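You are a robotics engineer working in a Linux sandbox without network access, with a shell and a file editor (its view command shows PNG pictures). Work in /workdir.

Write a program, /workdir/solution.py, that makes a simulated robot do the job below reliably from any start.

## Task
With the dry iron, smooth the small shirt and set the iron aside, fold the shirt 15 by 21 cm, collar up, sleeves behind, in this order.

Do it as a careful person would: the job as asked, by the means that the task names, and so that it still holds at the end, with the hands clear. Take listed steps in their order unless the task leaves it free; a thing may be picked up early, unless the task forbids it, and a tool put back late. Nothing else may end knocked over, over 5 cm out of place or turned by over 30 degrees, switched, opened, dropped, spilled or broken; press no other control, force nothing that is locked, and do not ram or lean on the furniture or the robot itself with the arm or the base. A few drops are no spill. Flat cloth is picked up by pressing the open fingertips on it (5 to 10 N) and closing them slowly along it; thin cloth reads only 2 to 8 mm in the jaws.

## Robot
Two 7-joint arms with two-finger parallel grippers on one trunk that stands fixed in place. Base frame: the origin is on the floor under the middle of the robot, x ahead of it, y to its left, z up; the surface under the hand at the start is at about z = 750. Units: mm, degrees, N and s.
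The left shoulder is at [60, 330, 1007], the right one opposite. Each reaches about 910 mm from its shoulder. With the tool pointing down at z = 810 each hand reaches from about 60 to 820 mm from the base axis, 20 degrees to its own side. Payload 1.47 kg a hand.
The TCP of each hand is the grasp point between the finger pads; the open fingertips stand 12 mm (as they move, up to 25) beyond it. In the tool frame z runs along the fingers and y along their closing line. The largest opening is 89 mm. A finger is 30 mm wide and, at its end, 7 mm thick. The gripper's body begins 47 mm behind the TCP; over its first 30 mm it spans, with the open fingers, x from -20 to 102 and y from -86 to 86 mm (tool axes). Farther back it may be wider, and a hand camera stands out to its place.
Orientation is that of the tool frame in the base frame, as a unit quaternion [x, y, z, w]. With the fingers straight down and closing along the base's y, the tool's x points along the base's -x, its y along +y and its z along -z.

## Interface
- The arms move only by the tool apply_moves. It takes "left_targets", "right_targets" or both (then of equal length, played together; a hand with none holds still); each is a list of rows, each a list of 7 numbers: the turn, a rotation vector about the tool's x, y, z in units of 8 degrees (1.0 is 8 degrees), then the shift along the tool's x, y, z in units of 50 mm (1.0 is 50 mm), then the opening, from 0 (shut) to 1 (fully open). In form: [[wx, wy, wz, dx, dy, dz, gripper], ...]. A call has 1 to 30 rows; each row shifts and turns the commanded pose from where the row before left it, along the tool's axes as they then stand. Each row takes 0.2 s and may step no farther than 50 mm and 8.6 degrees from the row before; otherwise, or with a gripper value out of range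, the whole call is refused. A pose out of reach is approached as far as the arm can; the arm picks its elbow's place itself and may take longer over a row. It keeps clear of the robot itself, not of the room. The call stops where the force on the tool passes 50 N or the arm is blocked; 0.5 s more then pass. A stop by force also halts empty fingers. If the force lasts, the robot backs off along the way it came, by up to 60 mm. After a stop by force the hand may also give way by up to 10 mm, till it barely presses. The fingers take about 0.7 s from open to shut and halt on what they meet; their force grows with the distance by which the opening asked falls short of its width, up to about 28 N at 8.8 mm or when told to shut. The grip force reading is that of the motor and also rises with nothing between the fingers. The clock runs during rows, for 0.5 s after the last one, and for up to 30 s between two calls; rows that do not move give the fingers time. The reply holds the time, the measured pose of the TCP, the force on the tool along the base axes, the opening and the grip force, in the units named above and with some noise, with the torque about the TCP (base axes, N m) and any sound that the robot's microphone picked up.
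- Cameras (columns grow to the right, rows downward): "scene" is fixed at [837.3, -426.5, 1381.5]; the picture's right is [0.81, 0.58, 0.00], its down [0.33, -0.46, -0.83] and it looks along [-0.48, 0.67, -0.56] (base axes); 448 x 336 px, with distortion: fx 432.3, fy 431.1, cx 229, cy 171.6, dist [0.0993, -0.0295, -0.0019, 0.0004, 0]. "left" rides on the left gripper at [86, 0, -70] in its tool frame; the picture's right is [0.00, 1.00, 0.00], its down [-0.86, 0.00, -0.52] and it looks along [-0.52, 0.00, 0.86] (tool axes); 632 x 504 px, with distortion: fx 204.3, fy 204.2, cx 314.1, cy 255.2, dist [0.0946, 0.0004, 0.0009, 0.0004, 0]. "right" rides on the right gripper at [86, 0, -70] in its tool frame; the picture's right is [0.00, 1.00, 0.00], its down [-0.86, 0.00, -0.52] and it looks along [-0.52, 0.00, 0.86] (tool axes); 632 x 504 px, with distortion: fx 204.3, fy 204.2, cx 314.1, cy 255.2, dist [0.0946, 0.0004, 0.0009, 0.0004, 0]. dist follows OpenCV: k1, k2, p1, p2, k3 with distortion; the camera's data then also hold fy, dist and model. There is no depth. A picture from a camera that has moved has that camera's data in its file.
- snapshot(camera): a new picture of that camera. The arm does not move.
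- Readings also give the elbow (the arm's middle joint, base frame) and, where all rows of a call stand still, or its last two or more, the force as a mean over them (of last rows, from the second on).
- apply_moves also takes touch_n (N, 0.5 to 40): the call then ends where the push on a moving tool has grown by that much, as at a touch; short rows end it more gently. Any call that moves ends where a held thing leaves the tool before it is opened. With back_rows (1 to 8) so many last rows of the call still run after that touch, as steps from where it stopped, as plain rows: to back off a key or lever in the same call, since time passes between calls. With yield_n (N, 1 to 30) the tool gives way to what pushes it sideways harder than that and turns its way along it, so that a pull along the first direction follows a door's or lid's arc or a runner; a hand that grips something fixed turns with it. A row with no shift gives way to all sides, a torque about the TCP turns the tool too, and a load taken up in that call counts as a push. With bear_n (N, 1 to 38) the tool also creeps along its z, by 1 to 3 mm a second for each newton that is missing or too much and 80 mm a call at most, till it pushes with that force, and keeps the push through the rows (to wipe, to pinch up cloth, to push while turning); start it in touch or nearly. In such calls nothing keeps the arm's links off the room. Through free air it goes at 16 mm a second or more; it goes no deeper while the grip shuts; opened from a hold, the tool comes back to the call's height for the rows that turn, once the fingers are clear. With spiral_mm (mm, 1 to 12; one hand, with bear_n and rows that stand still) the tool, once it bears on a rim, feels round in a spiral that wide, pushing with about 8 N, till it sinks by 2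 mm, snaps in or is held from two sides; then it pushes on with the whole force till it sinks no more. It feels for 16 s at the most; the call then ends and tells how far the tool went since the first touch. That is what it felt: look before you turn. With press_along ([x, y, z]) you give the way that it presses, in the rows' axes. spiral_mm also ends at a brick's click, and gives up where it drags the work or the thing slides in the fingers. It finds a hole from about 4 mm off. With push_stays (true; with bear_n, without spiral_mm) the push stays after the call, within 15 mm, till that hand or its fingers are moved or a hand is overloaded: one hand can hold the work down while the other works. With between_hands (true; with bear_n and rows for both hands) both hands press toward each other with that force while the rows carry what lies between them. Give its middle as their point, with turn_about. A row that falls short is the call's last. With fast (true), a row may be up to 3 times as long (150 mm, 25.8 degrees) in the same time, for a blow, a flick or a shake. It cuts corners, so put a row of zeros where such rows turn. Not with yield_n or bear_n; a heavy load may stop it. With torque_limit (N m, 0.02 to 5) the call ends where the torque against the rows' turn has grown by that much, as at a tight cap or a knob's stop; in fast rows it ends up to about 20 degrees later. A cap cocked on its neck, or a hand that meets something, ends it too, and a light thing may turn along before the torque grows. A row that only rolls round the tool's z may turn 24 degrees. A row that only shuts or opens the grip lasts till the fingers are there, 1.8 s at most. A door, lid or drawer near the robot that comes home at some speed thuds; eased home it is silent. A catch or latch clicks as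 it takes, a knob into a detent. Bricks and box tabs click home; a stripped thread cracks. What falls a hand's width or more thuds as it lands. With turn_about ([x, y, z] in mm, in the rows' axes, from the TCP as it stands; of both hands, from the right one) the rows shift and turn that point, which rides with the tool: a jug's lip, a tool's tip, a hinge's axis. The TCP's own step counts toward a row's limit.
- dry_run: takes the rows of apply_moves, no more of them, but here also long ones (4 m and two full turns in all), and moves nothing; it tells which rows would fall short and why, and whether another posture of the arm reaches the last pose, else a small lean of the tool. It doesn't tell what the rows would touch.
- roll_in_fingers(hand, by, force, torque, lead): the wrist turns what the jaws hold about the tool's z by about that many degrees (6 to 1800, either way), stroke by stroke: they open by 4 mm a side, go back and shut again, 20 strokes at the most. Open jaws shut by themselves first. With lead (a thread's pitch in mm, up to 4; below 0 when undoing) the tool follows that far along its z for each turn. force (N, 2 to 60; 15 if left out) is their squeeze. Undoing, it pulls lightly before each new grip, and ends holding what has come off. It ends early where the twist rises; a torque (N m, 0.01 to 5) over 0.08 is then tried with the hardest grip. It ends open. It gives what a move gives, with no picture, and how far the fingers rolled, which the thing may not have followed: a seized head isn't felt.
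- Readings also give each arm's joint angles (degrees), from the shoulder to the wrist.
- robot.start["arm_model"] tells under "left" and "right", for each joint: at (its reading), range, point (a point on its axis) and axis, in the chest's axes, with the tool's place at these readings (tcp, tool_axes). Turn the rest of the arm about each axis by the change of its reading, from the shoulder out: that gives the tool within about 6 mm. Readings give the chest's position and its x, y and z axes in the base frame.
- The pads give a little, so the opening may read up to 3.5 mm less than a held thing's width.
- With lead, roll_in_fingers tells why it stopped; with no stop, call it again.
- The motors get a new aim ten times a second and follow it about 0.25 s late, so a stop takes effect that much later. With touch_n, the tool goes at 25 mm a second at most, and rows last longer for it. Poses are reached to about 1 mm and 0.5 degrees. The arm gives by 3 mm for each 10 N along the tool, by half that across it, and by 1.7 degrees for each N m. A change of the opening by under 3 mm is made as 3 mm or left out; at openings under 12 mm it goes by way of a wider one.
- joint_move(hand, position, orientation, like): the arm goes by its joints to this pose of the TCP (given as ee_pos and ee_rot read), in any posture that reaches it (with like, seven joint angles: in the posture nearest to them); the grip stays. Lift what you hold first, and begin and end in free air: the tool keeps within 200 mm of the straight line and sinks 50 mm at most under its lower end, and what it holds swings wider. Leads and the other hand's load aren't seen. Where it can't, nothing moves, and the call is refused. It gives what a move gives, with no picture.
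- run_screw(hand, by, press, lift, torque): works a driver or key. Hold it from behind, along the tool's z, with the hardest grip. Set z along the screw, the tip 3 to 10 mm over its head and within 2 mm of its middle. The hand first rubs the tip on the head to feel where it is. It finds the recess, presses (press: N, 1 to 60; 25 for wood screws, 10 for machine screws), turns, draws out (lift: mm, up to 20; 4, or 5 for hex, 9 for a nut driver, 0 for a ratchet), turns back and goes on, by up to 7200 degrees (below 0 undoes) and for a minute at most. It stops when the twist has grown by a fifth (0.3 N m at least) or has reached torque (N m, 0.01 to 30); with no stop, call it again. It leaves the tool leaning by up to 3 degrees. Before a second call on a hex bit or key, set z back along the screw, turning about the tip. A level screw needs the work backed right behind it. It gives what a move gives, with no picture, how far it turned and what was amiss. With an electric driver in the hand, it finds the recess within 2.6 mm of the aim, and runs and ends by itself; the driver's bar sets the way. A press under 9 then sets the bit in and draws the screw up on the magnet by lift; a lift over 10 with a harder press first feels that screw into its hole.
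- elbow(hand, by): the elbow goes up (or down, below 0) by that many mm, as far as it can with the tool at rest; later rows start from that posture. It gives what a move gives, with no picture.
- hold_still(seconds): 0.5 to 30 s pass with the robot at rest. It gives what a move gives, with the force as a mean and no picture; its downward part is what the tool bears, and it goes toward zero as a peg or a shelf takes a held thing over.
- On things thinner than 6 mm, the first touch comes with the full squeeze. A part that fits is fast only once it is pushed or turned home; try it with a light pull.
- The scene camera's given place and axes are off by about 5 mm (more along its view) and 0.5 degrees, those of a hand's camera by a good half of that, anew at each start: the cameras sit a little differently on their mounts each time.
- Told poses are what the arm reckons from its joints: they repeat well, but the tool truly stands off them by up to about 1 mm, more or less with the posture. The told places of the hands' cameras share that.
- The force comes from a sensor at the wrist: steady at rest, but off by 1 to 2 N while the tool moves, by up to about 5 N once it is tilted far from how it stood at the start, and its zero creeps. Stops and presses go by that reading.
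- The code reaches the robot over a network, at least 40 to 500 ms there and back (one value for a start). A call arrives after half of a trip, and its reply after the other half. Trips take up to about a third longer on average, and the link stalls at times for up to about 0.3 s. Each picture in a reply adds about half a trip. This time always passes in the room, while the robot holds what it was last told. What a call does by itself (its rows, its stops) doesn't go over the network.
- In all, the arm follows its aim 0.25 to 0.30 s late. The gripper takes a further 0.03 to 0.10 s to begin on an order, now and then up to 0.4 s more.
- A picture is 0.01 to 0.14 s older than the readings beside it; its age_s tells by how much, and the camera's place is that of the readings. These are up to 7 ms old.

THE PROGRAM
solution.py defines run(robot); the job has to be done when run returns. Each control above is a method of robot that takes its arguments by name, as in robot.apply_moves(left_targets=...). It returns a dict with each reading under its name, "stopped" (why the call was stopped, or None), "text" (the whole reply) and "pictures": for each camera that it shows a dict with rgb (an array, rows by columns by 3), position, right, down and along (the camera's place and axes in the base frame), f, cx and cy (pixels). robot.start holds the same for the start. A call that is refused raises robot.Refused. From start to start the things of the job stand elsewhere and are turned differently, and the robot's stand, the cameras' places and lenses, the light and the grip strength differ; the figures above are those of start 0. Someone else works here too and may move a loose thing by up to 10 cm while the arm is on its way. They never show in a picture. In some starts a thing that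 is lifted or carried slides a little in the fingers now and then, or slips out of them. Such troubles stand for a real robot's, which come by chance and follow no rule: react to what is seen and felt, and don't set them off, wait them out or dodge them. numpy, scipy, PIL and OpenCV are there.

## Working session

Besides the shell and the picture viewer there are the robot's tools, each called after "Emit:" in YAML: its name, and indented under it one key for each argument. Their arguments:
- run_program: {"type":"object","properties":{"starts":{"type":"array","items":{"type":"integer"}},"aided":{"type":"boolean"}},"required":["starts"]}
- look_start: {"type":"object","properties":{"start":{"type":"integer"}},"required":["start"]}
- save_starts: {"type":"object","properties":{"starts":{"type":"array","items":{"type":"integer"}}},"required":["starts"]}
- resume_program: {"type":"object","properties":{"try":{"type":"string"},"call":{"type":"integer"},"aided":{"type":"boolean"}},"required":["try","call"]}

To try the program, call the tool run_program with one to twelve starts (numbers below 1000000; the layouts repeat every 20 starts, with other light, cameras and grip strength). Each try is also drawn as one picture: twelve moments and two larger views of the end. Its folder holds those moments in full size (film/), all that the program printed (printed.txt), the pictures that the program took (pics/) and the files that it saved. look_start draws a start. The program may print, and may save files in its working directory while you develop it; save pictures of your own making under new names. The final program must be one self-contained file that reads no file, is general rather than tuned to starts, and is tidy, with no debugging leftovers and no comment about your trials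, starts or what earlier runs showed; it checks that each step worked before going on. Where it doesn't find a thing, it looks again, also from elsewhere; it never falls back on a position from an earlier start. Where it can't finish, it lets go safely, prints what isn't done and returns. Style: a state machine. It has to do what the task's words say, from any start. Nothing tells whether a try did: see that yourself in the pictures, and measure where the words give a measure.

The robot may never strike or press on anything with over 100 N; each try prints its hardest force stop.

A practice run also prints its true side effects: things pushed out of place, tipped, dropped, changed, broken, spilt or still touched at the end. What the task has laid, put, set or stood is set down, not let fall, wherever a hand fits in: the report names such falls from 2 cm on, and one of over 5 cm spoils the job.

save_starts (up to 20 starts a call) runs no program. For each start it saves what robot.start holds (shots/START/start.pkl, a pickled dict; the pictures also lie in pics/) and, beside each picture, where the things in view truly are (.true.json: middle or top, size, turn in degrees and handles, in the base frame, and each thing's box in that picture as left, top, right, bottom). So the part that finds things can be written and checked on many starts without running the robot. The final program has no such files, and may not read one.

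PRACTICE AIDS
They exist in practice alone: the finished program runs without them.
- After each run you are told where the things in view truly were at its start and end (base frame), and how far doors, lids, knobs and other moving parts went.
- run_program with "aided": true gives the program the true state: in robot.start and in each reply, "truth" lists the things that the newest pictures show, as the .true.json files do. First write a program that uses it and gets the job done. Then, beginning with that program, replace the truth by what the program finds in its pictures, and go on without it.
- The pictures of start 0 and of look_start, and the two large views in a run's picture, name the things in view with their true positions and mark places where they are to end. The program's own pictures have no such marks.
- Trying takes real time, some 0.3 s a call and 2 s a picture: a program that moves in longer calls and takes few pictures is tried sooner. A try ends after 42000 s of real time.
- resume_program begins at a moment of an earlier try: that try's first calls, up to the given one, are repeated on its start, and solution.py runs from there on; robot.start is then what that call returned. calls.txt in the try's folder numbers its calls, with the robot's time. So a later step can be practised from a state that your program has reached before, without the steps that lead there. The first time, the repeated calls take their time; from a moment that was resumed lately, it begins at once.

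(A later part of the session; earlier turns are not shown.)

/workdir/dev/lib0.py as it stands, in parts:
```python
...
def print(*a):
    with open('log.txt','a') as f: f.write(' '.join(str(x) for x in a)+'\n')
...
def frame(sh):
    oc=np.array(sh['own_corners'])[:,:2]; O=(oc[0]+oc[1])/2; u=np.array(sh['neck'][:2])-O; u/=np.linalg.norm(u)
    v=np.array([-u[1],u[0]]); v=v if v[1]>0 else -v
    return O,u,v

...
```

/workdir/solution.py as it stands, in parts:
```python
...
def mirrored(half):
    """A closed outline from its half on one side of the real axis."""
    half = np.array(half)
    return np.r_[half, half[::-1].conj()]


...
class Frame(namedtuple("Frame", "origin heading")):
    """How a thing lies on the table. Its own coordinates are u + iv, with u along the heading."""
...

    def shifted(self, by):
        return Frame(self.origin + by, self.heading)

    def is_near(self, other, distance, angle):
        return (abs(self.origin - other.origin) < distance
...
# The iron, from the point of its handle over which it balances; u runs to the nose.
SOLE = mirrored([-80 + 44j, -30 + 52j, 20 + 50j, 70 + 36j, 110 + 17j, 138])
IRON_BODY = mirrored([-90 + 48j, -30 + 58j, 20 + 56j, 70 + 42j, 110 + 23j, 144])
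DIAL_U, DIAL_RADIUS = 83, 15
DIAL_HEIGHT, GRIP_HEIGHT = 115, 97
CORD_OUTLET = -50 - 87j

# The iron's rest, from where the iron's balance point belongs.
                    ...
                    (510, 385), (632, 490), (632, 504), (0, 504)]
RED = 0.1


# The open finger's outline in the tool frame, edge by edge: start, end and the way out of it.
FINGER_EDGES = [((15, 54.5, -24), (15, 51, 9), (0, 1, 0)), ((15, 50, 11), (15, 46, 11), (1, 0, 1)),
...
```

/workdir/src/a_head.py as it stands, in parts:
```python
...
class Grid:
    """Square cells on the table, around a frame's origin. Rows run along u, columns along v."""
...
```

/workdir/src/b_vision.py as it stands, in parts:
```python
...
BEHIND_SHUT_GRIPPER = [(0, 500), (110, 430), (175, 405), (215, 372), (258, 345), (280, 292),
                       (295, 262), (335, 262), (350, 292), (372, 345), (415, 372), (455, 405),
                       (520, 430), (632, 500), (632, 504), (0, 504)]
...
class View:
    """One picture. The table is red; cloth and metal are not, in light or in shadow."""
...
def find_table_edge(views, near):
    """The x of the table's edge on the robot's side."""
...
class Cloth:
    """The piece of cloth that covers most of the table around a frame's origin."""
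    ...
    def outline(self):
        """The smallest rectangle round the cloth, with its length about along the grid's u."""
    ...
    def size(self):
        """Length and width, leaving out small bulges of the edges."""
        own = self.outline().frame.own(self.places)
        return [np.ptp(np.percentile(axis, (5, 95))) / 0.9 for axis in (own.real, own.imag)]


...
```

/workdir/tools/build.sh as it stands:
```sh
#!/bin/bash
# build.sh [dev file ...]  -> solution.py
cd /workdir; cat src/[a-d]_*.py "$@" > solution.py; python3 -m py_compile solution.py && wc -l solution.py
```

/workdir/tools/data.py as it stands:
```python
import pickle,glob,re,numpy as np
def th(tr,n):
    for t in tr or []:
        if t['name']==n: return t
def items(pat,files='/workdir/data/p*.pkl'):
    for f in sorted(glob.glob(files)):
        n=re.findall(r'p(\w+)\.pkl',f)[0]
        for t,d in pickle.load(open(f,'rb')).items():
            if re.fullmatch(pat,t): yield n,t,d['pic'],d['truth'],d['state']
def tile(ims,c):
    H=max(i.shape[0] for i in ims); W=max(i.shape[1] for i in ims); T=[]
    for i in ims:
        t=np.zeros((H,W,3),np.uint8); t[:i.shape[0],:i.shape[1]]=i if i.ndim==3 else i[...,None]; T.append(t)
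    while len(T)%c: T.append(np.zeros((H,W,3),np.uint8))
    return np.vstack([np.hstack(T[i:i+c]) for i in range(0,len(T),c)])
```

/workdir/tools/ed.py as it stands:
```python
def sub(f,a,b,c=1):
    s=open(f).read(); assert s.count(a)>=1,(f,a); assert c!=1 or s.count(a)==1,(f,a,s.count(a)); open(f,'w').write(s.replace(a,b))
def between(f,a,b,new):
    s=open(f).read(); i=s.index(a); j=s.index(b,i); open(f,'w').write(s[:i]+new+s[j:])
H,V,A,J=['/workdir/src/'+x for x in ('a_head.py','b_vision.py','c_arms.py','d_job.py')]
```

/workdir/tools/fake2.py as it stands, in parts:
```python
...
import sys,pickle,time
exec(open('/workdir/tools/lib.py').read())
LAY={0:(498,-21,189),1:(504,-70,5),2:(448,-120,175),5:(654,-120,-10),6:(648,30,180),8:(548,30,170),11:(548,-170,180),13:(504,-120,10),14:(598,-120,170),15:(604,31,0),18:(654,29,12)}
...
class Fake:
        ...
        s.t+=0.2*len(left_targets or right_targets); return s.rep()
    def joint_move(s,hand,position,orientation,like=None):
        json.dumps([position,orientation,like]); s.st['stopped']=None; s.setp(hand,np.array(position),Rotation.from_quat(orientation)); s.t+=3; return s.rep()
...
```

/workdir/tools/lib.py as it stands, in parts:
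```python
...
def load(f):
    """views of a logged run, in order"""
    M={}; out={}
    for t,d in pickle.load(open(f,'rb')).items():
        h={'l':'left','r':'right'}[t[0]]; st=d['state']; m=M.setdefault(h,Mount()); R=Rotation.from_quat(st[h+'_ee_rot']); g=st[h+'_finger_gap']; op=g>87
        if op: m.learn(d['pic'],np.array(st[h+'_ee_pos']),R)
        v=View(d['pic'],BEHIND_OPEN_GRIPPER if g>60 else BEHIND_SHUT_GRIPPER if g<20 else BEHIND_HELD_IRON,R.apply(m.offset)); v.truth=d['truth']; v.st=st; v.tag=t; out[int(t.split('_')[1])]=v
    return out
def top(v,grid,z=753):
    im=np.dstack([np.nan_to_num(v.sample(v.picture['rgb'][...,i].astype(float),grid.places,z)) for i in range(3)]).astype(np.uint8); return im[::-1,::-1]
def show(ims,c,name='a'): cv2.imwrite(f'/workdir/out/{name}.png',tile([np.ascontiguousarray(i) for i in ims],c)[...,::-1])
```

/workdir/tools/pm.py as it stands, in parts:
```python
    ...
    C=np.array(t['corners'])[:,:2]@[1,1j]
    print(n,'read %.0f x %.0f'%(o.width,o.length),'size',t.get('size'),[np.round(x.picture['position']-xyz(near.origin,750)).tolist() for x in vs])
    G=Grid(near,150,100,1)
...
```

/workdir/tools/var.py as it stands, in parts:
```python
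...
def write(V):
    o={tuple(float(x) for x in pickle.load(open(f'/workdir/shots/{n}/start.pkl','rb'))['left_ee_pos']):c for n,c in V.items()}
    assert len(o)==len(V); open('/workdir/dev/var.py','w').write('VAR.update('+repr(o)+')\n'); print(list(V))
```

```bash
cd /workdir && python3 - <<'E'
exec(open('tools/ed.py').read())
sub(H,"CORD_OUTLET = -50 - 87j\n","")
sub(H,"SOLE = mirrored([-80 + 44j, -30 + 52j, 20 + 50j, 70 + 36j, 110 + 17j, 138])\n","")
sub(H,"""    def shifted(self, by):
        return Frame(self.origin + by, self.heading)

""","")
sub(V,"RED = 0.1\n\n\n","RED = 0.1  # the redness that parts the table from what lies on it\n\n")
open('tools/lib.py','a').write("SOLE = mirrored([-80 + 44j, -30 + 52j, 20 + 50j, 70 + 36j, 110 + 17j, 138])\nFrame.shifted=lambda s,by:Frame(s.origin+by,s.heading)\n")
E
python3 tools/fake2.py 2 18 && tools/build.sh && tail -5 solution.py && cp solution.py data/solution_v1.py
```

```text
2 (448, -120, 175)  goal (16+20j) edge -246 tilt [(0, 16), (20, 2)] rows 302 cover 0.947 >1s 0.887 max 18s
 line 74 drag 106 tilt [0, 0] line 74 drag 0 tilt [0, 0] half left 0 5,-1,0.1
The shirt measures 144 by 189 mm.
Not done: folding the shirt to size.
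   calls 114 t 272 cpu 6 near {'left': (300, [357.0, 121.0, 849.0]), 'right': (205, [174.0, -161.0, 784.0])} far 708
18 (654, 29, 12)  goal (4+20j) edge -246 tilt [(0, 11), (30, 7)] rows 298 cover 0.945 >1s 0.884 max 18s
 line 74 drag 152 tilt [0, 0] line 75 drag 0 tilt [0, -8] half left 0 5,-1,-0.1
The shirt measures 142 by 189 mm.
Not done: folding the shirt to size.
   calls 114 t 275 cpu 4 near {'left': (349, [384.0, 202.0, 784.0]), 'right': (308, [334.0, -325.0, 996.0])} far 718
1137 solution.py
        self.rise(folds)


def run(robot):
    Job(robot).run()
```

Emit:
run_program:
  starts: [1000,1001,1002,1004,1005,1006,1008,1011,1013,1014,1018,1019]

```text
start 1000: the program ran to its end; ended at 283 s after 114 calls; force stops 0; side effects: none; picture: runs/019_start1000/film.png
truly, at the start (base frame, mm): dry iron middle [618.0, 351.0, 816.0], turned 0.0 degrees; small shirt middle [498.0, -20.0, 752.0], its own corners (two of the hem, then the upper outer ends) [[651.0, 159.0, 751.0], [699.0, -144.0, 751.0], [352.0, -176.0, 753.0], [311.0, 84.0, 753.0]], the middle of its top edge [299.0, -52.0, 756.0], 100% lying open; heat dial of the iron middle [666.0, 352.0, 876.0], turned to 270.0 degrees (shut 0.0, open 270.0); socket switch middle [568.0, 472.0, 797.0], turned to 11.0 degrees (shut -11.0, open 11.0); iron plug middle [635.0, 472.0, 800.0], turned 0.0 degrees; iron rest middle [618.0, 350.0, 755.0], turned -88.0 degrees
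truly, at the end (base frame, mm): dry iron middle [626.0, 353.0, 816.0], turned 1.0 degrees; small shirt middle [412.0, 70.0, 762.0], its own corners (two of the hem, then the upper outer ends) [[397.0, 157.0, 763.0], [436.0, 149.0, 759.0], [418.0, 130.0, 763.0], [399.0, 124.0, 766.0]], the middle of its top edge [407.0, 169.0, 767.0], 26% lying open; ironing basin middle [369.0, -535.0, 780.0], turned -91.0 degrees; socket switch middle [568.0, 472.0, 797.0], turned to 11.0 degrees (shut -11.0, open 11.0); water spray bottle middle [565.0, -715.0, 862.0], turned 180.0 degrees; yellow duster middle [564.0, -600.0, 753.0], its own corners [[496.0, -526.0, 753.0], [492.0, -663.0, 754.0], [629.0, -672.0, 753.0], [633.0, -534.0, 755.0]], 100% lying open; iron plug middle [635.0, 472.0, 800.0], turned 0.0 degrees; handkerchief middle [626.0, -376.0, 751.0], its own corners [[501.0, -245.0, 751.0], [492.0, -483.0, 752.0], [735.0, -496.0, 752.0], [744.0, -258.0, 751.0]], 100% lying open; heat dial of the iron middle [674.0, 356.0, 876.0], turned to 270.0 degrees (shut 0.0, open 270.0); iron rest middle [618.0, 350.0, 755.0], turned -88.0 degrees
truly, parts that move: heat dial of the iron turns from 0 (shut) to 270 (open) degrees: 270 at the start, 270 to 270 on the way, 270 at the end; socket switch turns from -11 (shut) to 11 (open) degrees: 11 at the start, 11 to 11 on the way, 11 at the end
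The shirt measures 144 by 207 mm.

start 1001: the program ran to its end; ended at 269 s after 114 calls; force stops 0; side effects: none; picture: runs/019_start1001/film.png
truly, at the start (base frame, mm): dry iron middle [618.0, 300.0, 816.0], turned 0.0 degrees; small shirt middle [504.0, -70.0, 752.0], its own corners (two of the hem, then the upper outer ends) [[347.0, -247.0, 751.0], [305.0, 57.0, 752.0], [652.0, 84.0, 753.0], [688.0, -176.0, 754.0]], the middle of its top edge [702.0, -42.0, 756.0], 100% lying open; handkerchief middle [626.0, -426.0, 751.0], its own corners [[501.0, -295.0, 751.0], [492.0, -533.0, 752.0], [734.0, -546.0, 752.0], [744.0, -309.0, 751.0]], 100% lying open
truly, at the end (base frame, mm): dry iron middle [618.0, 303.0, 816.0], turned -1.0 degrees; small shirt middle [408.0, 43.0, 764.0], its own corners (two of the hem, then the upper outer ends) [[400.0, 122.0, 765.0], [416.0, 119.0, 770.0], [406.0, 84.0, 770.0], [399.0, 69.0, 761.0]], the middle of its top edge [397.0, 143.0, 767.0], 26% lying open; ironing basin middle [364.0, -577.0, 780.0], turned -94.0 degrees; socket switch middle [568.0, 422.0, 797.0], turned to 11.0 degrees (shut -11.0, open 11.0); yellow duster middle [564.0, -650.0, 753.0], its own corners [[495.0, -576.0, 753.0], [492.0, -714.0, 754.0], [629.0, -722.0, 753.0], [632.0, -584.0, 755.0]], 100% lying open; water spray bottle middle [565.0, -765.0, 862.0], turned 180.0 degrees; handkerchief middle [626.0, -426.0, 751.0], its own corners [[501.0, -295.0, 751.0], [492.0, -533.0, 752.0], [734.0, -546.0, 752.0], [744.0, -309.0, 751.0]], 100% lying open; iron plug middle [635.0, 422.0, 800.0], turned 0.0 degrees; heat dial of the iron middle [666.0, 304.0, 876.0], turned to 270.0 degrees (shut 0.0, open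 270.0)
truly, parts that move: socket switch turns from -11 (shut) to 11 (open) degrees: 11 at the start, 11 to 11 on the way, 11 at the end; heat dial of the iron turns from 0 (shut) to 270 (open) degrees: 270 at the start, 270 to 270 on the way, 270 at the end
The shirt measures 140 by 215 mm.

start 1002: the program ran to its end; ended at 263 s after 114 calls; force stops 0; side effects: none; picture: runs/019_start1002/film.png
truly, at the start (base frame, mm): dry iron middle [568.0, 250.0, 816.0], turned 0.0 degrees; small shirt middle [448.0, -120.0, 752.0], its own corners (two of the hem, then the upper outer ends) [[632.0, 27.0, 751.0], [621.0, -280.0, 752.0], [275.0, -245.0, 753.0], [284.0, 17.0, 753.0]], the middle of its top edge [247.0, -113.0, 756.0], 100% lying open; heat dial of the iron middle [616.0, 252.0, 876.0], turned to 270.0 degrees (shut 0.0, open 270.0); socket switch middle [518.0, 372.0, 797.0], turned to 11.0 degrees (shut -11.0, open 11.0); iron plug middle [585.0, 372.0, 800.0], turned 0.0 degrees; iron rest middle [568.0, 250.0, 755.0], turned -88.0 degrees; handkerchief middle [576.0, -476.0, 751.0], its own corners [[451.0, -345.0, 751.0], [442.0, -583.0, 752.0], [684.0, -596.0, 752.0], [694.0, -359.0, 751.0]], 100% lying open
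truly, at the end (base frame, mm): dry iron middle [567.0, 252.0, 816.0], turned -2.0 degrees; small shirt middle [365.0, -26.0, 762.0], its own corners (two of the hem, then the upper outer ends) [[358.0, 69.0, 762.0], [374.0, 74.0, 765.0], [370.0, -12.0, 774.0], [353.0, 18.0, 759.0]], the middle of its top edge [360.0, 65.0, 765.0], 28% lying open; ironing basin middle [313.0, -640.0, 780.0], turned -95.0 degrees; socket switch middle [518.0, 372.0, 797.0], turned to 11.0 degrees (shut -11.0, open 11.0); handkerchief middle [576.0, -476.0, 751.0], its own corners [[451.0, -345.0, 751.0], [442.0, -583.0, 752.0], [684.0, -596.0, 752.0], [694.0, -359.0, 751.0]], 100% lying open; yellow duster middle [514.0, -700.0, 753.0], its own corners [[445.0, -626.0, 753.0], [442.0, -764.0, 754.0], [579.0, -772.0, 753.0], [582.0, -634.0, 755.0]], 100% lying open; iron plug middle [585.0, 372.0, 800.0], turned 0.0 degrees; water spray bottle middle [515.0, -815.0, 862.0], turned 180.0 degrees; heat dial of the iron middle [615.0, 252.0, 876.0], turned to 270.0 degrees (shut 0.0, open 270.0); iron rest middle [568.0, 250.0, 755.0], turned -88.0 degrees
truly, parts that move: heat dial of the iron turns from 0 (shut) to 270 (open) degrees: 270 at the start, 270 to 270 on the way, 270 at the end; socket switch turns from -11 (shut) to 11 (open) degrees: 11 at the start, 11 to 11 on the way, 11 at the end
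The shirt measures 144 by 220 mm.

start 1004: the program ran to its end; ended at 279 s after 114 calls; force stops 0; side effects: none; picture: runs/019_start1004/film.png
truly, at the start (base frame, mm): dry iron middle [668.0, 300.0, 816.0], turned 0.0 degrees; small shirt middle [548.0, -71.0, 752.0], its own corners (two of the hem, then the upper outer ends) [[694.0, 115.0, 751.0], [754.0, -186.0, 751.0], [409.0, -233.0, 753.0], [357.0, 25.0, 754.0]], the middle of its top edge [351.0, -110.0, 756.0], 100% lying open
truly, at the end (base frame, mm): dry iron middle [667.0, 301.0, 816.0], turned 0.0 degrees; small shirt middle [455.0, 32.0, 762.0], its own corners (two of the hem, then the upper outer ends) [[449.0, 115.0, 760.0], [487.0, 112.0, 757.0], [465.0, 90.0, 766.0], [420.0, 87.0, 757.0]], the middle of its top edge [446.0, 131.0, 766.0], 26% lying open; ironing basin middle [409.0, -581.0, 780.0], turned -93.0 degrees; socket switch middle [618.0, 422.0, 797.0], turned to 11.0 degrees (shut -11.0, open 11.0); yellow duster middle [614.0, -650.0, 753.0], its own corners [[545.0, -576.0, 753.0], [542.0, -714.0, 754.0], [679.0, -722.0, 753.0], [682.0, -584.0, 755.0]], 100% lying open; water spray bottle middle [615.0, -765.0, 862.0], turned 180.0 degrees; handkerchief middle [676.0, -426.0, 751.0], its own corners [[551.0, -295.0, 751.0], [542.0, -533.0, 752.0], [784.0, -546.0, 752.0], [794.0, -309.0, 751.0]], 100% lying open
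truly, parts that move: socket switch turns from -11 (shut) to 11 (open) degrees: 11 at the start, 11 to 11 on the way, 11 at the end; heat dial of the iron turns from 0 (shut) to 270 (open) degrees: 270 at the start, 270 to 270 on the way, 270 at the end
The shirt measures 144 by 212 mm.

start 1005: the program ran to its end; ended at 275 s after 113 calls; force stops 0; side effects: none; picture: runs/019_start1005/film.png
truly, at the start (base frame, mm): dry iron middle [768.0, 250.0, 816.0], turned 0.0 degrees; small shirt middle [654.0, -120.0, 752.0], its own corners (two of the hem, then the upper outer ends) [[509.0, -306.0, 751.0], [447.0, -5.0, 751.0], [792.0, 43.0, 754.0], [845.0, -215.0, 754.0]], the middle of its top edge [850.0, -79.0, 756.0], 100% lying open
truly, at the end (base frame, mm): dry iron middle [770.0, 251.0, 816.0], turned 0.0 degrees; small shirt middle [497.0, 8.0, 761.0], its own corners (two of the hem, then the upper outer ends) [[486.0, 102.0, 762.0], [501.0, 107.0, 765.0], [498.0, 51.0, 766.0], [460.0, 53.0, 758.0]], the middle of its top edge [476.0, 98.0, 761.0], 28% lying open; ironing basin middle [512.0, -628.0, 780.0], turned -88.0 degrees
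truly, parts that move: heat dial of the iron turns from 0 (shut) to 270 (open) degrees: 270 at the start, 270 to 270 on the way, 270 at the end; socket switch turns from -11 (shut) to 11 (open) degrees: 11 at the start, 11 to 11 on the way, 11 at the end
The shirt measures 147 by 218 mm.

start 1006: the program ran to its end; ended at 445 s after 184 calls; force stops 0; side effects: none; picture: runs/019_start1006/film.png
truly, at the start (base frame, mm): dry iron middle [768.0, 401.0, 816.0], turned 0.0 degrees; small shirt middle [648.0, 31.0, 752.0], its own corners (two of the hem, then the upper outer ends) [[851.0, 150.0, 751.0], [797.0, -152.0, 751.0], [459.0, -70.0, 753.0], [505.0, 189.0, 754.0]], the middle of its top edge [450.0, 66.0, 756.0], 100% lying open
truly, at the end (base frame, mm): dry iron middle [761.0, 400.0, 816.0], turned 4.0 degrees; small shirt middle [503.0, 129.0, 761.0], its own corners (two of the hem, then the upper outer ends) [[503.0, 217.0, 764.0], [526.0, 215.0, 758.0], [530.0, 185.0, 758.0], [480.0, 186.0, 758.0]], the middle of its top edge [499.0, 228.0, 764.0], 26% lying open; ironing basin middle [517.0, -458.0, 780.0], turned -87.0 degrees
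truly, parts that move: heat dial of the iron turns from 0 (shut) to 270 (open) degrees: 270 at the start, 270 to 270 on the way, 270 at the end; socket switch turns from -11 (shut) to 11 (open) degrees: 11 at the start, 11 to 11 on the way, 11 at the end
smooth: the iron does not bear on the shirt
The shirt measures 145 by 225 mm.

start 1008: the program ran to its end; ended at 285 s after 114 calls; force stops 0; side effects: none; picture: runs/019_start1008/film.png
truly, at the start (base frame, mm): dry iron middle [668.0, 400.0, 816.0], turned 0.0 degrees; small shirt middle [548.0, 30.0, 752.0], its own corners (two of the hem, then the upper outer ends) [[733.0, 176.0, 751.0], [721.0, -131.0, 751.0], [374.0, -95.0, 753.0], [385.0, 168.0, 754.0]], the middle of its top edge [347.0, 38.0, 756.0], 100% lying open; heat dial of the iron middle [716.0, 402.0, 876.0], turned to 270.0 degrees (shut 0.0, open 270.0); socket switch middle [618.0, 522.0, 797.0], turned to 11.0 degrees (shut -11.0, open 11.0); iron plug middle [685.0, 522.0, 800.0], turned 0.0 degrees; iron rest middle [668.0, 400.0, 755.0], turned -88.0 degrees; handkerchief middle [676.0, -326.0, 751.0], its own corners [[551.0, -195.0, 751.0], [542.0, -433.0, 752.0], [784.0, -446.0, 752.0], [794.0, -209.0, 751.0]], 100% lying open
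truly, at the end (base frame, mm): dry iron middle [666.0, 399.0, 816.0], turned 0.0 degrees; small shirt middle [456.0, 125.0, 762.0], its own corners (two of the hem, then the upper outer ends) [[442.0, 209.0, 764.0], [469.0, 205.0, 759.0], [472.0, 184.0, 760.0], [438.0, 184.0, 760.0]], the middle of its top edge [447.0, 226.0, 765.0], 26% lying open; ironing basin middle [415.0, -486.0, 780.0], turned -95.0 degrees; water spray bottle middle [615.0, -665.0, 862.0], turned 180.0 degrees; yellow duster middle [614.0, -550.0, 753.0], its own corners [[545.0, -476.0, 753.0], [542.0, -614.0, 754.0], [679.0, -622.0, 753.0], [683.0, -484.0, 755.0]], 100% lying open; socket switch middle [618.0, 522.0, 797.0], turned to 11.0 degrees (shut -11.0, open 11.0)
truly, parts that move: heat dial of the iron turns from 0 (shut) to 270 (open) degrees: 270 at the start, 270 to 270 on the way, 270 at the end; socket switch turns from -11 (shut) to 11 (open) degrees: 11 at the start, 11 to 11 on the way, 11 at the end
The shirt measures 144 by 211 mm.

start 1011: the program ran to its end; ended at 278 s after 113 calls; force stops 0; side effects: none; picture: runs/019_start1011/film.png
truly, at the start (base frame, mm): dry iron middle [668.0, 200.0, 816.0], turned 0.0 degrees; small shirt middle [548.0, -170.0, 752.0], its own corners (two of the hem, then the upper outer ends) [[727.0, -17.0, 751.0], [727.0, -324.0, 751.0], [379.0, -301.0, 753.0], [380.0, -38.0, 753.0]], the middle of its top edge [347.0, -170.0, 756.0], 100% lying open
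truly, at the end (base frame, mm): dry iron middle [669.0, 201.0, 816.0], turned -1.0 degrees; small shirt middle [459.0, -60.0, 762.0], its own corners (two of the hem, then the upper outer ends) [[451.0, 21.0, 762.0], [466.0, 26.0, 761.0], [468.0, -15.0, 768.0], [425.0, -2.0, 758.0]], the middle of its top edge [457.0, 37.0, 768.0], 26% lying open; ironing basin middle [404.0, -695.0, 780.0], turned -91.0 degrees; socket switch middle [618.0, 322.0, 797.0], turned to 11.0 degrees (shut -11.0, open 11.0); handkerchief middle [676.0, -526.0, 751.0], its own corners [[551.0, -395.0, 751.0], [542.0, -633.0, 752.0], [784.0, -646.0, 752.0], [794.0, -409.0, 751.0]], 100% lying open
truly, parts that move: socket switch turns from -11 (shut) to 11 (open) degrees: 11 at the start, 11 to 11 on the way, 11 at the end; heat dial of the iron turns from 0 (shut) to 270 (open) degrees: 270 at the start, 270 to 270 on the way, 270 at the end
The shirt measures 143 by 210 mm.

start 1013: the program ran to its end; ended at 265 s after 114 calls; force stops 0; side effects: none; picture: runs/019_start1013/film.png
truly, at the start (base frame, mm): dry iron middle [618.0, 250.0, 816.0], turned 0.0 degrees; small shirt middle [504.0, -120.0, 752.0], its own corners (two of the hem, then the upper outer ends) [[333.0, -284.0, 751.0], [315.0, 23.0, 751.0], [663.0, 21.0, 753.0], [679.0, -241.0, 754.0]], the middle of its top edge [704.0, -108.0, 756.0], 100% lying open; socket switch middle [568.0, 372.0, 797.0], turned to 11.0 degrees (shut -11.0, open 11.0); plastic hanger middle [750.0, 558.0, 1147.0], turned -90.0 degrees
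truly, at the end (base frame, mm): dry iron middle [616.0, 251.0, 816.0], turned 0.0 degrees; small shirt middle [415.0, -7.0, 762.0], its own corners (two of the hem, then the upper outer ends) [[408.0, 76.0, 764.0], [425.0, 78.0, 763.0], [438.0, 53.0, 759.0], [389.0, 50.0, 758.0]], the middle of its top edge [412.0, 91.0, 768.0], 26% lying open; ironing basin middle [365.0, -636.0, 780.0], turned -92.0 degrees; handkerchief middle [626.0, -476.0, 751.0], its own corners [[501.0, -345.0, 751.0], [492.0, -583.0, 752.0], [734.0, -596.0, 752.0], [744.0, -359.0, 751.0]], 100% lying open; yellow duster middle [564.0, -700.0, 753.0], its own corners [[495.0, -626.0, 753.0], [492.0, -764.0, 754.0], [629.0, -772.0, 753.0], [632.0, -634.0, 755.0]], 100% lying open; iron plug middle [635.0, 372.0, 800.0], turned 0.0 degrees; water spray bottle middle [565.0, -815.0, 862.0], turned 180.0 degrees
truly, parts that move: socket switch turns from -11 (shut) to 11 (open) degrees: 11 at the start, 11 to 11 on the way, 11 at the end; heat dial of the iron turns from 0 (shut) to 270 (open) degrees: 270 at the start, 270 to 270 on the way, 270 at the end
The shirt measures 144 by 208 mm.

start 1014: the program ran to its end; ended at 284 s after 136 calls; force stops 0; side effects: none; picture: runs/019_start1014/film.png
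truly, at the start (base frame, mm): dry iron middle [718.0, 250.0, 816.0], turned 0.0 degrees; small shirt middle [598.0, -120.0, 752.0], its own corners (two of the hem, then the upper outer ends) [[799.0, 5.0, 751.0], [751.0, -299.0, 751.0], [411.0, -224.0, 753.0], [452.0, 36.0, 753.0]], the middle of its top edge [399.0, -89.0, 756.0], 100% lying open; socket switch middle [668.0, 372.0, 797.0], turned to 11.0 degrees (shut -11.0, open 11.0); heat dial of the iron middle [766.0, 252.0, 876.0], turned to 270.0 degrees (shut 0.0, open 270.0); iron plug middle [735.0, 372.0, 800.0], turned 0.0 degrees; iron rest middle [718.0, 250.0, 755.0], turned -88.0 degrees
truly, at the end (base frame, mm): dry iron middle [728.0, 254.0, 816.0], turned 2.0 degrees; small shirt middle [477.0, -20.0, 762.0], its own corners (two of the hem, then the upper outer ends) [[470.0, 60.0, 764.0], [485.0, 63.0, 765.0], [496.0, 23.0, 757.0], [452.0, 34.0, 758.0]], the middle of its top edge [476.0, 78.0, 765.0], 26% lying open; ironing basin middle [467.0, -611.0, 780.0], turned -92.0 degrees
truly, parts that move: socket switch turns from -11 (shut) to 11 (open) degrees: 11 at the start, 11 to 11 on the way, 11 at the end; heat dial of the iron turns from 0 (shut) to 270 (open) degrees: 270 at the start, 270 to 270 on the way, 270 at the end
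smooth: a move was stopped: stopped in row 9 (left hand): the held thing left the tool; the commanded pose is now the measured one
put_iron: a move was stopped: stopped in row 10 (left hand): the held thing left the tool; the commanded pose is now the measured one
The shirt measures 147 by 211 mm.

start 1018: the program ran to its end; ended at 888 s after 324 calls; force stops 0; side effects: none; picture: runs/019_start1018/film.png
truly, at the start (base frame, mm): dry iron middle [768.0, 401.0, 816.0], turned 0.0 degrees; small shirt middle [654.0, 29.0, 752.0], its own corners (two of the hem, then the upper outer ends) [[449.0, -89.0, 751.0], [505.0, 213.0, 751.0], [843.0, 128.0, 753.0], [795.0, -130.0, 753.0]], the middle of its top edge [851.0, -7.0, 756.0], 100% lying open; socket switch middle [718.0, 522.0, 797.0], turned to 11.0 degrees (shut -11.0, open 11.0); heat dial of the iron middle [816.0, 402.0, 876.0], turned to 270.0 degrees (shut 0.0, open 270.0); iron plug middle [785.0, 522.0, 800.0], turned 0.0 degrees; iron rest middle [768.0, 400.0, 755.0], turned -88.0 degrees
truly, at the end (base frame, mm): dry iron middle [759.0, 396.0, 816.0], turned 3.0 degrees; small shirt middle [497.0, 112.0, 762.0], its own corners (two of the hem, then the upper outer ends) [[484.0, 194.0, 762.0], [505.0, 193.0, 765.0], [507.0, 153.0, 762.0], [460.0, 165.0, 758.0]], the middle of its top edge [478.0, 205.0, 765.0], 26% lying open; ironing basin middle [506.0, -473.0, 780.0], turned -88.0 degrees
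truly, parts that move: socket switch turns from -11 (shut) to 11 (open) degrees: 11 at the start, 11 to 11 on the way, 11 at the end; heat dial of the iron turns from 0 (shut) to 270 (open) degrees: 270 at the start, 270 to 270 on the way, 270 at the end
smooth: the iron does not bear on the shirt
smooth: the iron does not bear on the shirt
smooth: the iron does not bear on the shirt
smooth: the iron does not bear on the shirt
smooth: the iron does not bear on the shirt
The shirt measures 147 by 204 mm.

start 1019: the program ran to its end; ended at 278 s after 114 calls; force stops 0; side effects: none; picture: runs/019_start1019/film.png
truly, at the start (base frame, mm): dry iron middle [618.0, 351.0, 816.0], turned 0.0 degrees; small shirt middle [504.0, -20.0, 752.0], its own corners (two of the hem, then the upper outer ends) [[337.0, -187.0, 751.0], [313.0, 119.0, 751.0], [661.0, 124.0, 753.0], [681.0, -138.0, 754.0]], the middle of its top edge [704.0, -4.0, 756.0], 100% lying open; heat dial of the iron middle [666.0, 352.0, 876.0], turned to 270.0 degrees (shut 0.0, open 270.0); socket switch middle [568.0, 472.0, 797.0], turned to 11.0 degrees (shut -11.0, open 11.0); iron plug middle [635.0, 472.0, 800.0], turned 0.0 degrees; plastic hanger middle [750.0, 658.0, 1147.0], turned -90.0 degrees; iron rest middle [618.0, 350.0, 755.0], turned -88.0 degrees; plastic hanger middle [790.0, 658.0, 1147.0], turned -90.0 degrees; plastic hanger middle [830.0, 658.0, 1147.0], turned -90.0 degrees
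truly, at the end (base frame, mm): dry iron middle [617.0, 351.0, 816.0], turned 1.0 degrees; small shirt middle [406.0, 81.0, 762.0], its own corners (two of the hem, then the upper outer ends) [[402.0, 164.0, 764.0], [425.0, 164.0, 758.0], [421.0, 130.0, 759.0], [376.0, 137.0, 758.0]], the middle of its top edge [395.0, 179.0, 767.0], 26% lying open; ironing basin middle [365.0, -509.0, 780.0], turned -86.0 degrees; socket switch middle [568.0, 472.0, 797.0], turned to 11.0 degrees (shut -11.0, open 11.0); water spray bottle middle [565.0, -715.0, 862.0], turned 180.0 degrees; yellow duster middle [564.0, -600.0, 753.0], its own corners [[496.0, -526.0, 753.0], [492.0, -663.0, 754.0], [629.0, -672.0, 753.0], [633.0, -534.0, 755.0]], 100% lying open; iron plug middle [635.0, 472.0, 800.0], turned 0.0 degrees; handkerchief middle [626.0, -376.0, 751.0], its own corners [[501.0, -245.0, 751.0], [492.0, -483.0, 752.0], [735.0, -496.0, 752.0], [744.0, -258.0, 751.0]], 100% lying open; heat dial of the iron middle [664.0, 353.0, 876.0], turned to 270.0 degrees (shut 0.0, open 270.0); iron rest middle [618.0, 351.0, 755.0], turned -88.0 degrees
truly, parts that move: heat dial of the iron turns from 0 (shut) to 270 (open) degrees: 270 at the start, 270 to 270 on the way, 270 at the end; socket switch turns from -11 (shut) to 11 (open) degrees: 11 at the start, 11 to 11 on the way, 11 at the end
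The shirt measures 142 by 213 mm.
```

```bash
cd /workdir; ls runs/019_start1018 runs/019_start1018/pics | head -80; sed -n 1,110p runs/019_start1018/calls.txt | cut -c1-200
```

```text
runs/019_start1018:
calls.txt
film
film.png
pics
printed.txt
solution.py

runs/019_start1018/pics:
000_left.json
000_left.png
000_right.json
000_right.png
000_scene.json
000_scene.png
004_right.json
004_right.png
006_right.json
006_right.png
009_right.json
009_right.png
014_left.json
014_left.png
015_right.json
015_right.png
023_right.json
023_right.png
026_right.json
026_right.png
030_left.json
030_left.png
035_left.json
035_left.png
042_left.json
042_left.png
078_left.json
078_left.png
083_left.json
083_left.png
113_left.json
113_left.png
118_left.json
118_left.png
146_left.json
146_left.png
151_left.json
151_left.png
153_left.json
153_left.png
161_left.json
161_left.png
165_right.json
165_right.png
168_right.json
168_right.png
172_left.json
172_left.png
173_right.json
173_right.png
179_right.json
179_right.png
182_right.json
182_right.png
185_left.json
185_left.png
189_left.json
189_left.png
195_left.json
195_left.png
223_left.json
223_left.png
228_left.json
228_left.png
254_left.json
254_left.png
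259_left.json
259_left.png
261_left.json
261_left.png
268_left.json
1 4.7 s joint_move
2 9.5 s joint_move
3 9.7 s snapshot
4 13.2 s apply_moves
5 13.5 s snapshot
6 16.0 s apply_moves
7 16.2 s snapshot
8 19.8 s joint_move
9 22.7 s joint_move
10 24.2 s apply_moves
11 24.4 s snapshot
12 24.8 s snapshot
13 26.6 s apply_moves
14 28.0 s apply_moves
15 32.3 s apply_moves
16 34.9 s apply_moves
17 38.8 s apply_moves
18 39.0 s snapshot
19 42.2 s apply_moves
20 42.4 s snapshot
21 45.8 s joint_move
22 47.8 s joint_move
23 48.0 s snapshot
24 50.5 s apply_moves
25 55.4 s joint_move
26 56.5 s apply_moves
27 56.7 s snapshot
28 59.4 s apply_moves
29 60.4 s apply_moves
30 62.1 s apply_moves
31 67.8 s apply_moves
32 68.0 s snapshot
33 69.4 s elbow
34 70.8 s apply_moves
35 72.5 s apply_moves
36 73.6 s apply_moves
37 75.0 s apply_moves
38 81.7 s apply_moves
39 88.4 s apply_moves
40 95.2 s apply_moves
41 101.9 s apply_moves
42 108.6 s apply_moves
43 114.7 s apply_moves
44 116.4 s apply_moves
45 120.0 s apply_moves
46 126.7 s apply_moves
47 133.5 s apply_moves
48 140.2 s apply_moves
49 147.0 s apply_moves
50 147.9 s apply_moves
51 149.5 s apply_moves
52 150.8 s apply_moves
53 152.0 s apply_moves
54 153.1 s apply_moves
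55 154.3 s apply_moves
56 155.8 s apply_moves
57 156.0 s snapshot
58 158.9 s apply_moves
59 160.4 s apply_moves
60 161.9 s apply_moves
61 163.9 s apply_moves
62 164.1 s snapshot
63 165.6 s elbow
64 167.1 s apply_moves
65 168.9 s apply_moves
66 170.1 s apply_moves
67 171.4 s apply_moves
68 178.1 s apply_moves
69 184.9 s apply_moves
70 191.6 s apply_moves
71 198.4 s apply_moves
72 205.1 s apply_moves
73 211.3 s apply_moves
74 212.8 s apply_moves
75 215.3 s apply_moves
76 222.1 s apply_moves
77 228.8 s apply_moves
78 235.5 s apply_moves
79 242.3 s apply_moves
80 243.2 s apply_moves
81 244.6 s apply_moves
82 245.9 s apply_moves
83 247.1 s apply_moves
84 248.6 s apply_moves
85 248.8 s snapshot
86 251.6 s apply_moves
87 253.9 s apply_moves
88 255.5 s apply_moves
89 257.5 s apply_moves
90 257.7 s snapshot
91 259.3 s elbow
92 260.8 s apply_moves
93 262.5 s apply_moves
94 263.6 s apply_moves
95 265.0 s apply_moves
96 271.8 s apply_moves
97 278.6 s apply_moves
98 285.3 s apply_moves
99 292.1 s apply_moves
100 298.8 s apply_moves
101 304.9 s apply_moves
102 306.5 s apply_moves
103 309.0 s apply_moves
104 315.7 s apply_moves
105 322.5 s apply_moves
106 329.3 s apply_moves
107 336.0 s apply_moves
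108 337.0 s apply_moves
109 338.3 s apply_moves
110 339.6 s apply_moves
```

```bash
cd /workdir && python3 - <<'E'
import re,glob,numpy as np
rows=[]
for f in glob.glob('data/r1[3468]_*.txt'):
    prev=None
    for l in open(f):
        m=re.search(r'^\s+(\d+) t([\d.]+) (\w+)',l)
        if not m: continue
        t=float(m.group(2))
        q=re.search(r'appl L\[\d+,-?\d+,(\d+)\] F\[.*?,(-?[\d.]+)\] g([\d.]+) q\[',l)
        if q and 'STOP' not in l and prev: rows.append((round(t-prev,1),float(q.group(2)),f[5:8]))
        prev=t
for run in ('r16','r18'):
  R=np.array([r[:2] for r in rows if r[2]==run])
  for lo,hi in ((0,1.2),(1.2,1.8),(1.8,2.6),(2.6,4),(4,6),(6,20)):
    s=R[(R[:,0]>lo)&(R[:,0]<=hi),1]
    if len(s): print(run,lo,hi,len(s),'min %.1f mean %.1f'%(s.min(),s.mean()))
E
awk 'NR>1 && $4=="apply_moves"{d=$2-p; printf "%s:%.1f ", $1, d} {p=$2}' runs/019_start1006/calls.txt | cut -c1-900; echo; awk 'NR>1 && $4=="apply_moves"{d=$2-p; printf "%s:%.1f ", $1, d} {p=$2}' runs/019_start1018/calls.txt
```

```text
r16 0 1.2 2 min 3.7 mean 4.3
r16 1.2 1.8 5 min 1.8 mean 3.1
r16 1.8 2.6 5 min 2.7 mean 5.3
r16 2.6 4 6 min 3.1 mean 5.4
r16 4 6 9 min 3.3 mean 4.9
r16 6 20 113 min 1.6 mean 4.9
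r18 0 1.2 1 min 4.3 mean 4.3
r18 1.2 1.8 4 min 3.4 mean 4.6
r18 2.6 4 10 min 5.0 mean 5.6
r18 4 6 6 min 5.2 mean 5.8
r18 6 20 109 min 4.3 mean 5.9
4:2.8 6:2.4 10:2.1 13:1.7 14:2.1 15:4.9 16:1.8 17:3.3 19:2.4 24:2.4 26:1.0 28:2.6 29:2.3 30:1.6 31:5.6 34:1.1 35:1.4 36:1.9 37:1.3 38:6.7 39:6.6 40:6.7 41:6.7 42:6.7 43:6.1 44:1.5 45:2.5 46:6.7 47:6.7 48:6.7 49:6.6 50:0.9 51:1.3 52:1.4 53:1.1 54:1.3 55:1.1 56:1.7 58:2.8 59:1.4 60:1.5 61:2.0 63:2.2 65:6.4 66:1.1 67:1.7 68:2.1 69:1.3 70:1.5 72:2.2 74:4.1 76:2.4 81:2.4 83:1.4 85:2.6 86:1.4 87:1.5 88:5.6 91:1.3 92:1.7 93:1.1 94:1.3 95:6.7 96:6.7 97:6.7 98:6.7 99:6.7 100:6.7 101:3.7 102:1.5 103:2.5 104:6.6 105:6.8 106:6.6 107:3.1 108:1.5 109:2.5 110:1.5 111:2.0 113:5.8 114:1.0 115:1.6 116:1.3 117:1.3 118:1.4 120:1.8 122:4.7 124:2.5 128:1.3 131:1.7 132:1.3 133:1.9 134:2.5 135:4.2 137:2.4 141:1.3 144:2.3 145:1.3 146:7.2 147:2.2 148:3.0 149:1.9 150:1.2 151:3.6 153:2.6 157:2.2 160:2.4 161:1.3 162:7.1 163:3.1 164:2.5 165:1.4 166:3.3 168:3.2 172:1.4 174:1.7 175:1.3 176:7.1 177:4.3 178:1.7 179:1.3 1

4:3.5 6:2.5 10:1.5 13:1.8 14:1.4 15:4.3 16:2.6 17:3.9 19:3.2 24:2.5 26:1.1 28:2.7 29:1.0 30:1.7 31:5.7 34:1.4 35:1.7 36:1.1 37:1.4 38:6.7 39:6.7 40:6.8 41:6.7 42:6.7 43:6.1 44:1.7 45:3.6 46:6.7 47:6.8 48:6.7 49:6.8 50:0.9 51:1.6 52:1.3 53:1.2 54:1.1 55:1.2 56:1.5 58:2.9 59:1.5 60:1.5 61:2.0 64:1.5 65:1.8 66:1.2 67:1.3 68:6.7 69:6.8 70:6.7 71:6.8 72:6.7 73:6.2 74:1.5 75:2.5 76:6.8 77:6.7 78:6.7 79:6.8 80:0.9 81:1.4 82:1.3 83:1.2 84:1.5 86:2.8 87:2.3 88:1.6 89:2.0 92:1.5 93:1.7 94:1.1 95:1.4 96:6.8 97:6.8 98:6.7 99:6.8 100:6.7 101:6.1 102:1.6 103:2.5 104:6.7 105:6.8 106:6.8 107:6.7 108:1.0 109:1.3 110:1.3 111:1.2 112:1.6 114:2.7 115:1.5 116:1.5 117:2.0 119:2.2 121:6.5 122:1.3 123:1.8 124:2.1 125:1.5 126:1.0 128:2.3 130:4.9 132:3.2 136:1.5 139:1.8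 140:1.3 141:2.0 142:1.7 143:3.2 145:3.2 150:2.0 152:1.1 154:2.6 155:1.5 156:1.5 157:5.7 160:1.3 161:1.8 162:1.2 163:1.3 164:6.8 165:6.7 166:6.8 167:6.7 168:6.7 169:6.2 170:1.5 171:2.6 172:6.7 173:6.7 174:6.8 175:6.8 176:0.9 177:1.3 178:1.4 179:1.1 180:1.3 181:1.1 182:1.6 184:2.9 185:1.6 186:1.6 187:1.9 190:1.6 191:1.8 192:1.1 193:1.4 194:6.8 195:6.7 196:6.7 197:6.8 198:6.7 199:6.2 200:1.6 201:2.3 202:6.7 203:6.7 204:6.8 205:6.7 206:0.9 207:1.4 208:1.3 209:1.1 210:1.7 212:2.9 213:1.5 214:1.5 215:2.0 217:2.1 219:5.7 220:1.3 221:1.8 222:1.3 223:1.3 224:1.5 226:2.1 228:4.9 230:3.2 235:2.4 237:2.0 239:2.7 240:1.4 241:1.4 242:6.3 245:2.2 246:1.8 247:1.1 248:1.3 249:6.8 250:6.7 251:6.8 252:6.7 253:6.8 254:6.7 255:5.6 256:1.5 257:3.2 258:6.7 259:6.8 260:6.6 261:1.5 262:2.6 263:2.3 264:2.0 266:5.8 267:1.2 268:1.9 269:1.3 270:1.4 271:1.0 273:3.0 275:4.9 277:3.2 281:1.4 284:1.6 285:1.4 286:7.1 287:2.1 288:3.1 289:1.9 290:2.1 291:3.1 293:2.5 297:1.5 300:2.4 301:1.6 302:7.1 303:3.9 304:1.8 305:1.5 306:3.4 308:2.5 312:1.5 314:1.7 315:1.3 316:7.2 317:5.1 318:1.9 319:1.5 320:4.1 322:2.5 
```

```bash
cd /workdir && cat runs/019_start1002/pics/$(ls runs/019_start1002/pics | grep json | tail -1); cat > tools/fin.py <<'E'
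"""top views of the final packets of an unaided run, with a 150x210 box"""
exec(open('/workdir/tools/lib.py').read())
from PIL import Image
ims=[]
for d in sorted(glob.glob('/workdir/runs/%03d_start*'%int(sys.argv[1]))):
    fs=sorted(glob.glob(d+'/pics/*_right.png'))[-2:]; vs=[]
    for f in fs:
        c=json.load(open(f[:-3]+'json')); c=c.get('camera',c) if isinstance(c.get('camera'),dict) else c
        c={k:(np.array(v) if isinstance(v,list) else v) for k,v in c.items()}; c['rgb']=np.array(Image.open(f).convert('RGB'))
        vs.append(View(c,BEHIND_SHUT_GRIPPER,np.zeros(3)))
    p=vs[1].picture['position']; near=Frame(complex(p[0]+55,p[1]+200),-90); edge=find_table_edge(vs,near.origin+60)
    cl=Cloth(vs,near,0,15); o=cl.outline(); l,w=cl.size(); print(d[-4:],np.round(o.frame.origin),'%.0f x %.0f'%(w,l))
    G=Grid(o.frame,140,100,0.75); im=np.ascontiguousarray(top(vs[0],G,768)); h,wd=im.shape[:2]
    cv2.rectangle(im,(int(wd/2-100),int(h/2-140)),(int(wd/2+100),int(h/2+140)),(0,255,0),1); cv2.putText(im,d.split('start')[-1],(5,15),0,.5,(255,255,0)); ims.append(im)
show(ims,6)
E
python3 tools/fin.py 19
```

```text
{"position": [394.1, -173.8, 1074.2], "right": [0.0036, -1.0, -0.0053], "down": [-0.9609, -0.0049, 0.277], "along": [-0.277, 0.0041, -0.9609], "f": 204.3, "cx": 314.1, "cy": 255.2, "fy": 204.2, "dist": [0.0946, 0.0004, 0.0009, 0.0004, 0], "model": "radial", "age_s": 0.036}1000 (411+84j) 147 x 216
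1001 (408+50j) 140 x 216
1002 (364-12j) 145 x 226
1004 (450+44j) 145 x 214
1005 (498+24j) 145 x 219
1006 (504+147j) 144 x 227
1008 (449+136j) 142 x 208
1011 (462-46j) 147 x 218
1013 (418+7j) 147 x 216
1014 (474-11j) 145 x 211
1018 (495+119j) 144 x 198
1019 (400+90j) 140 x 204
```

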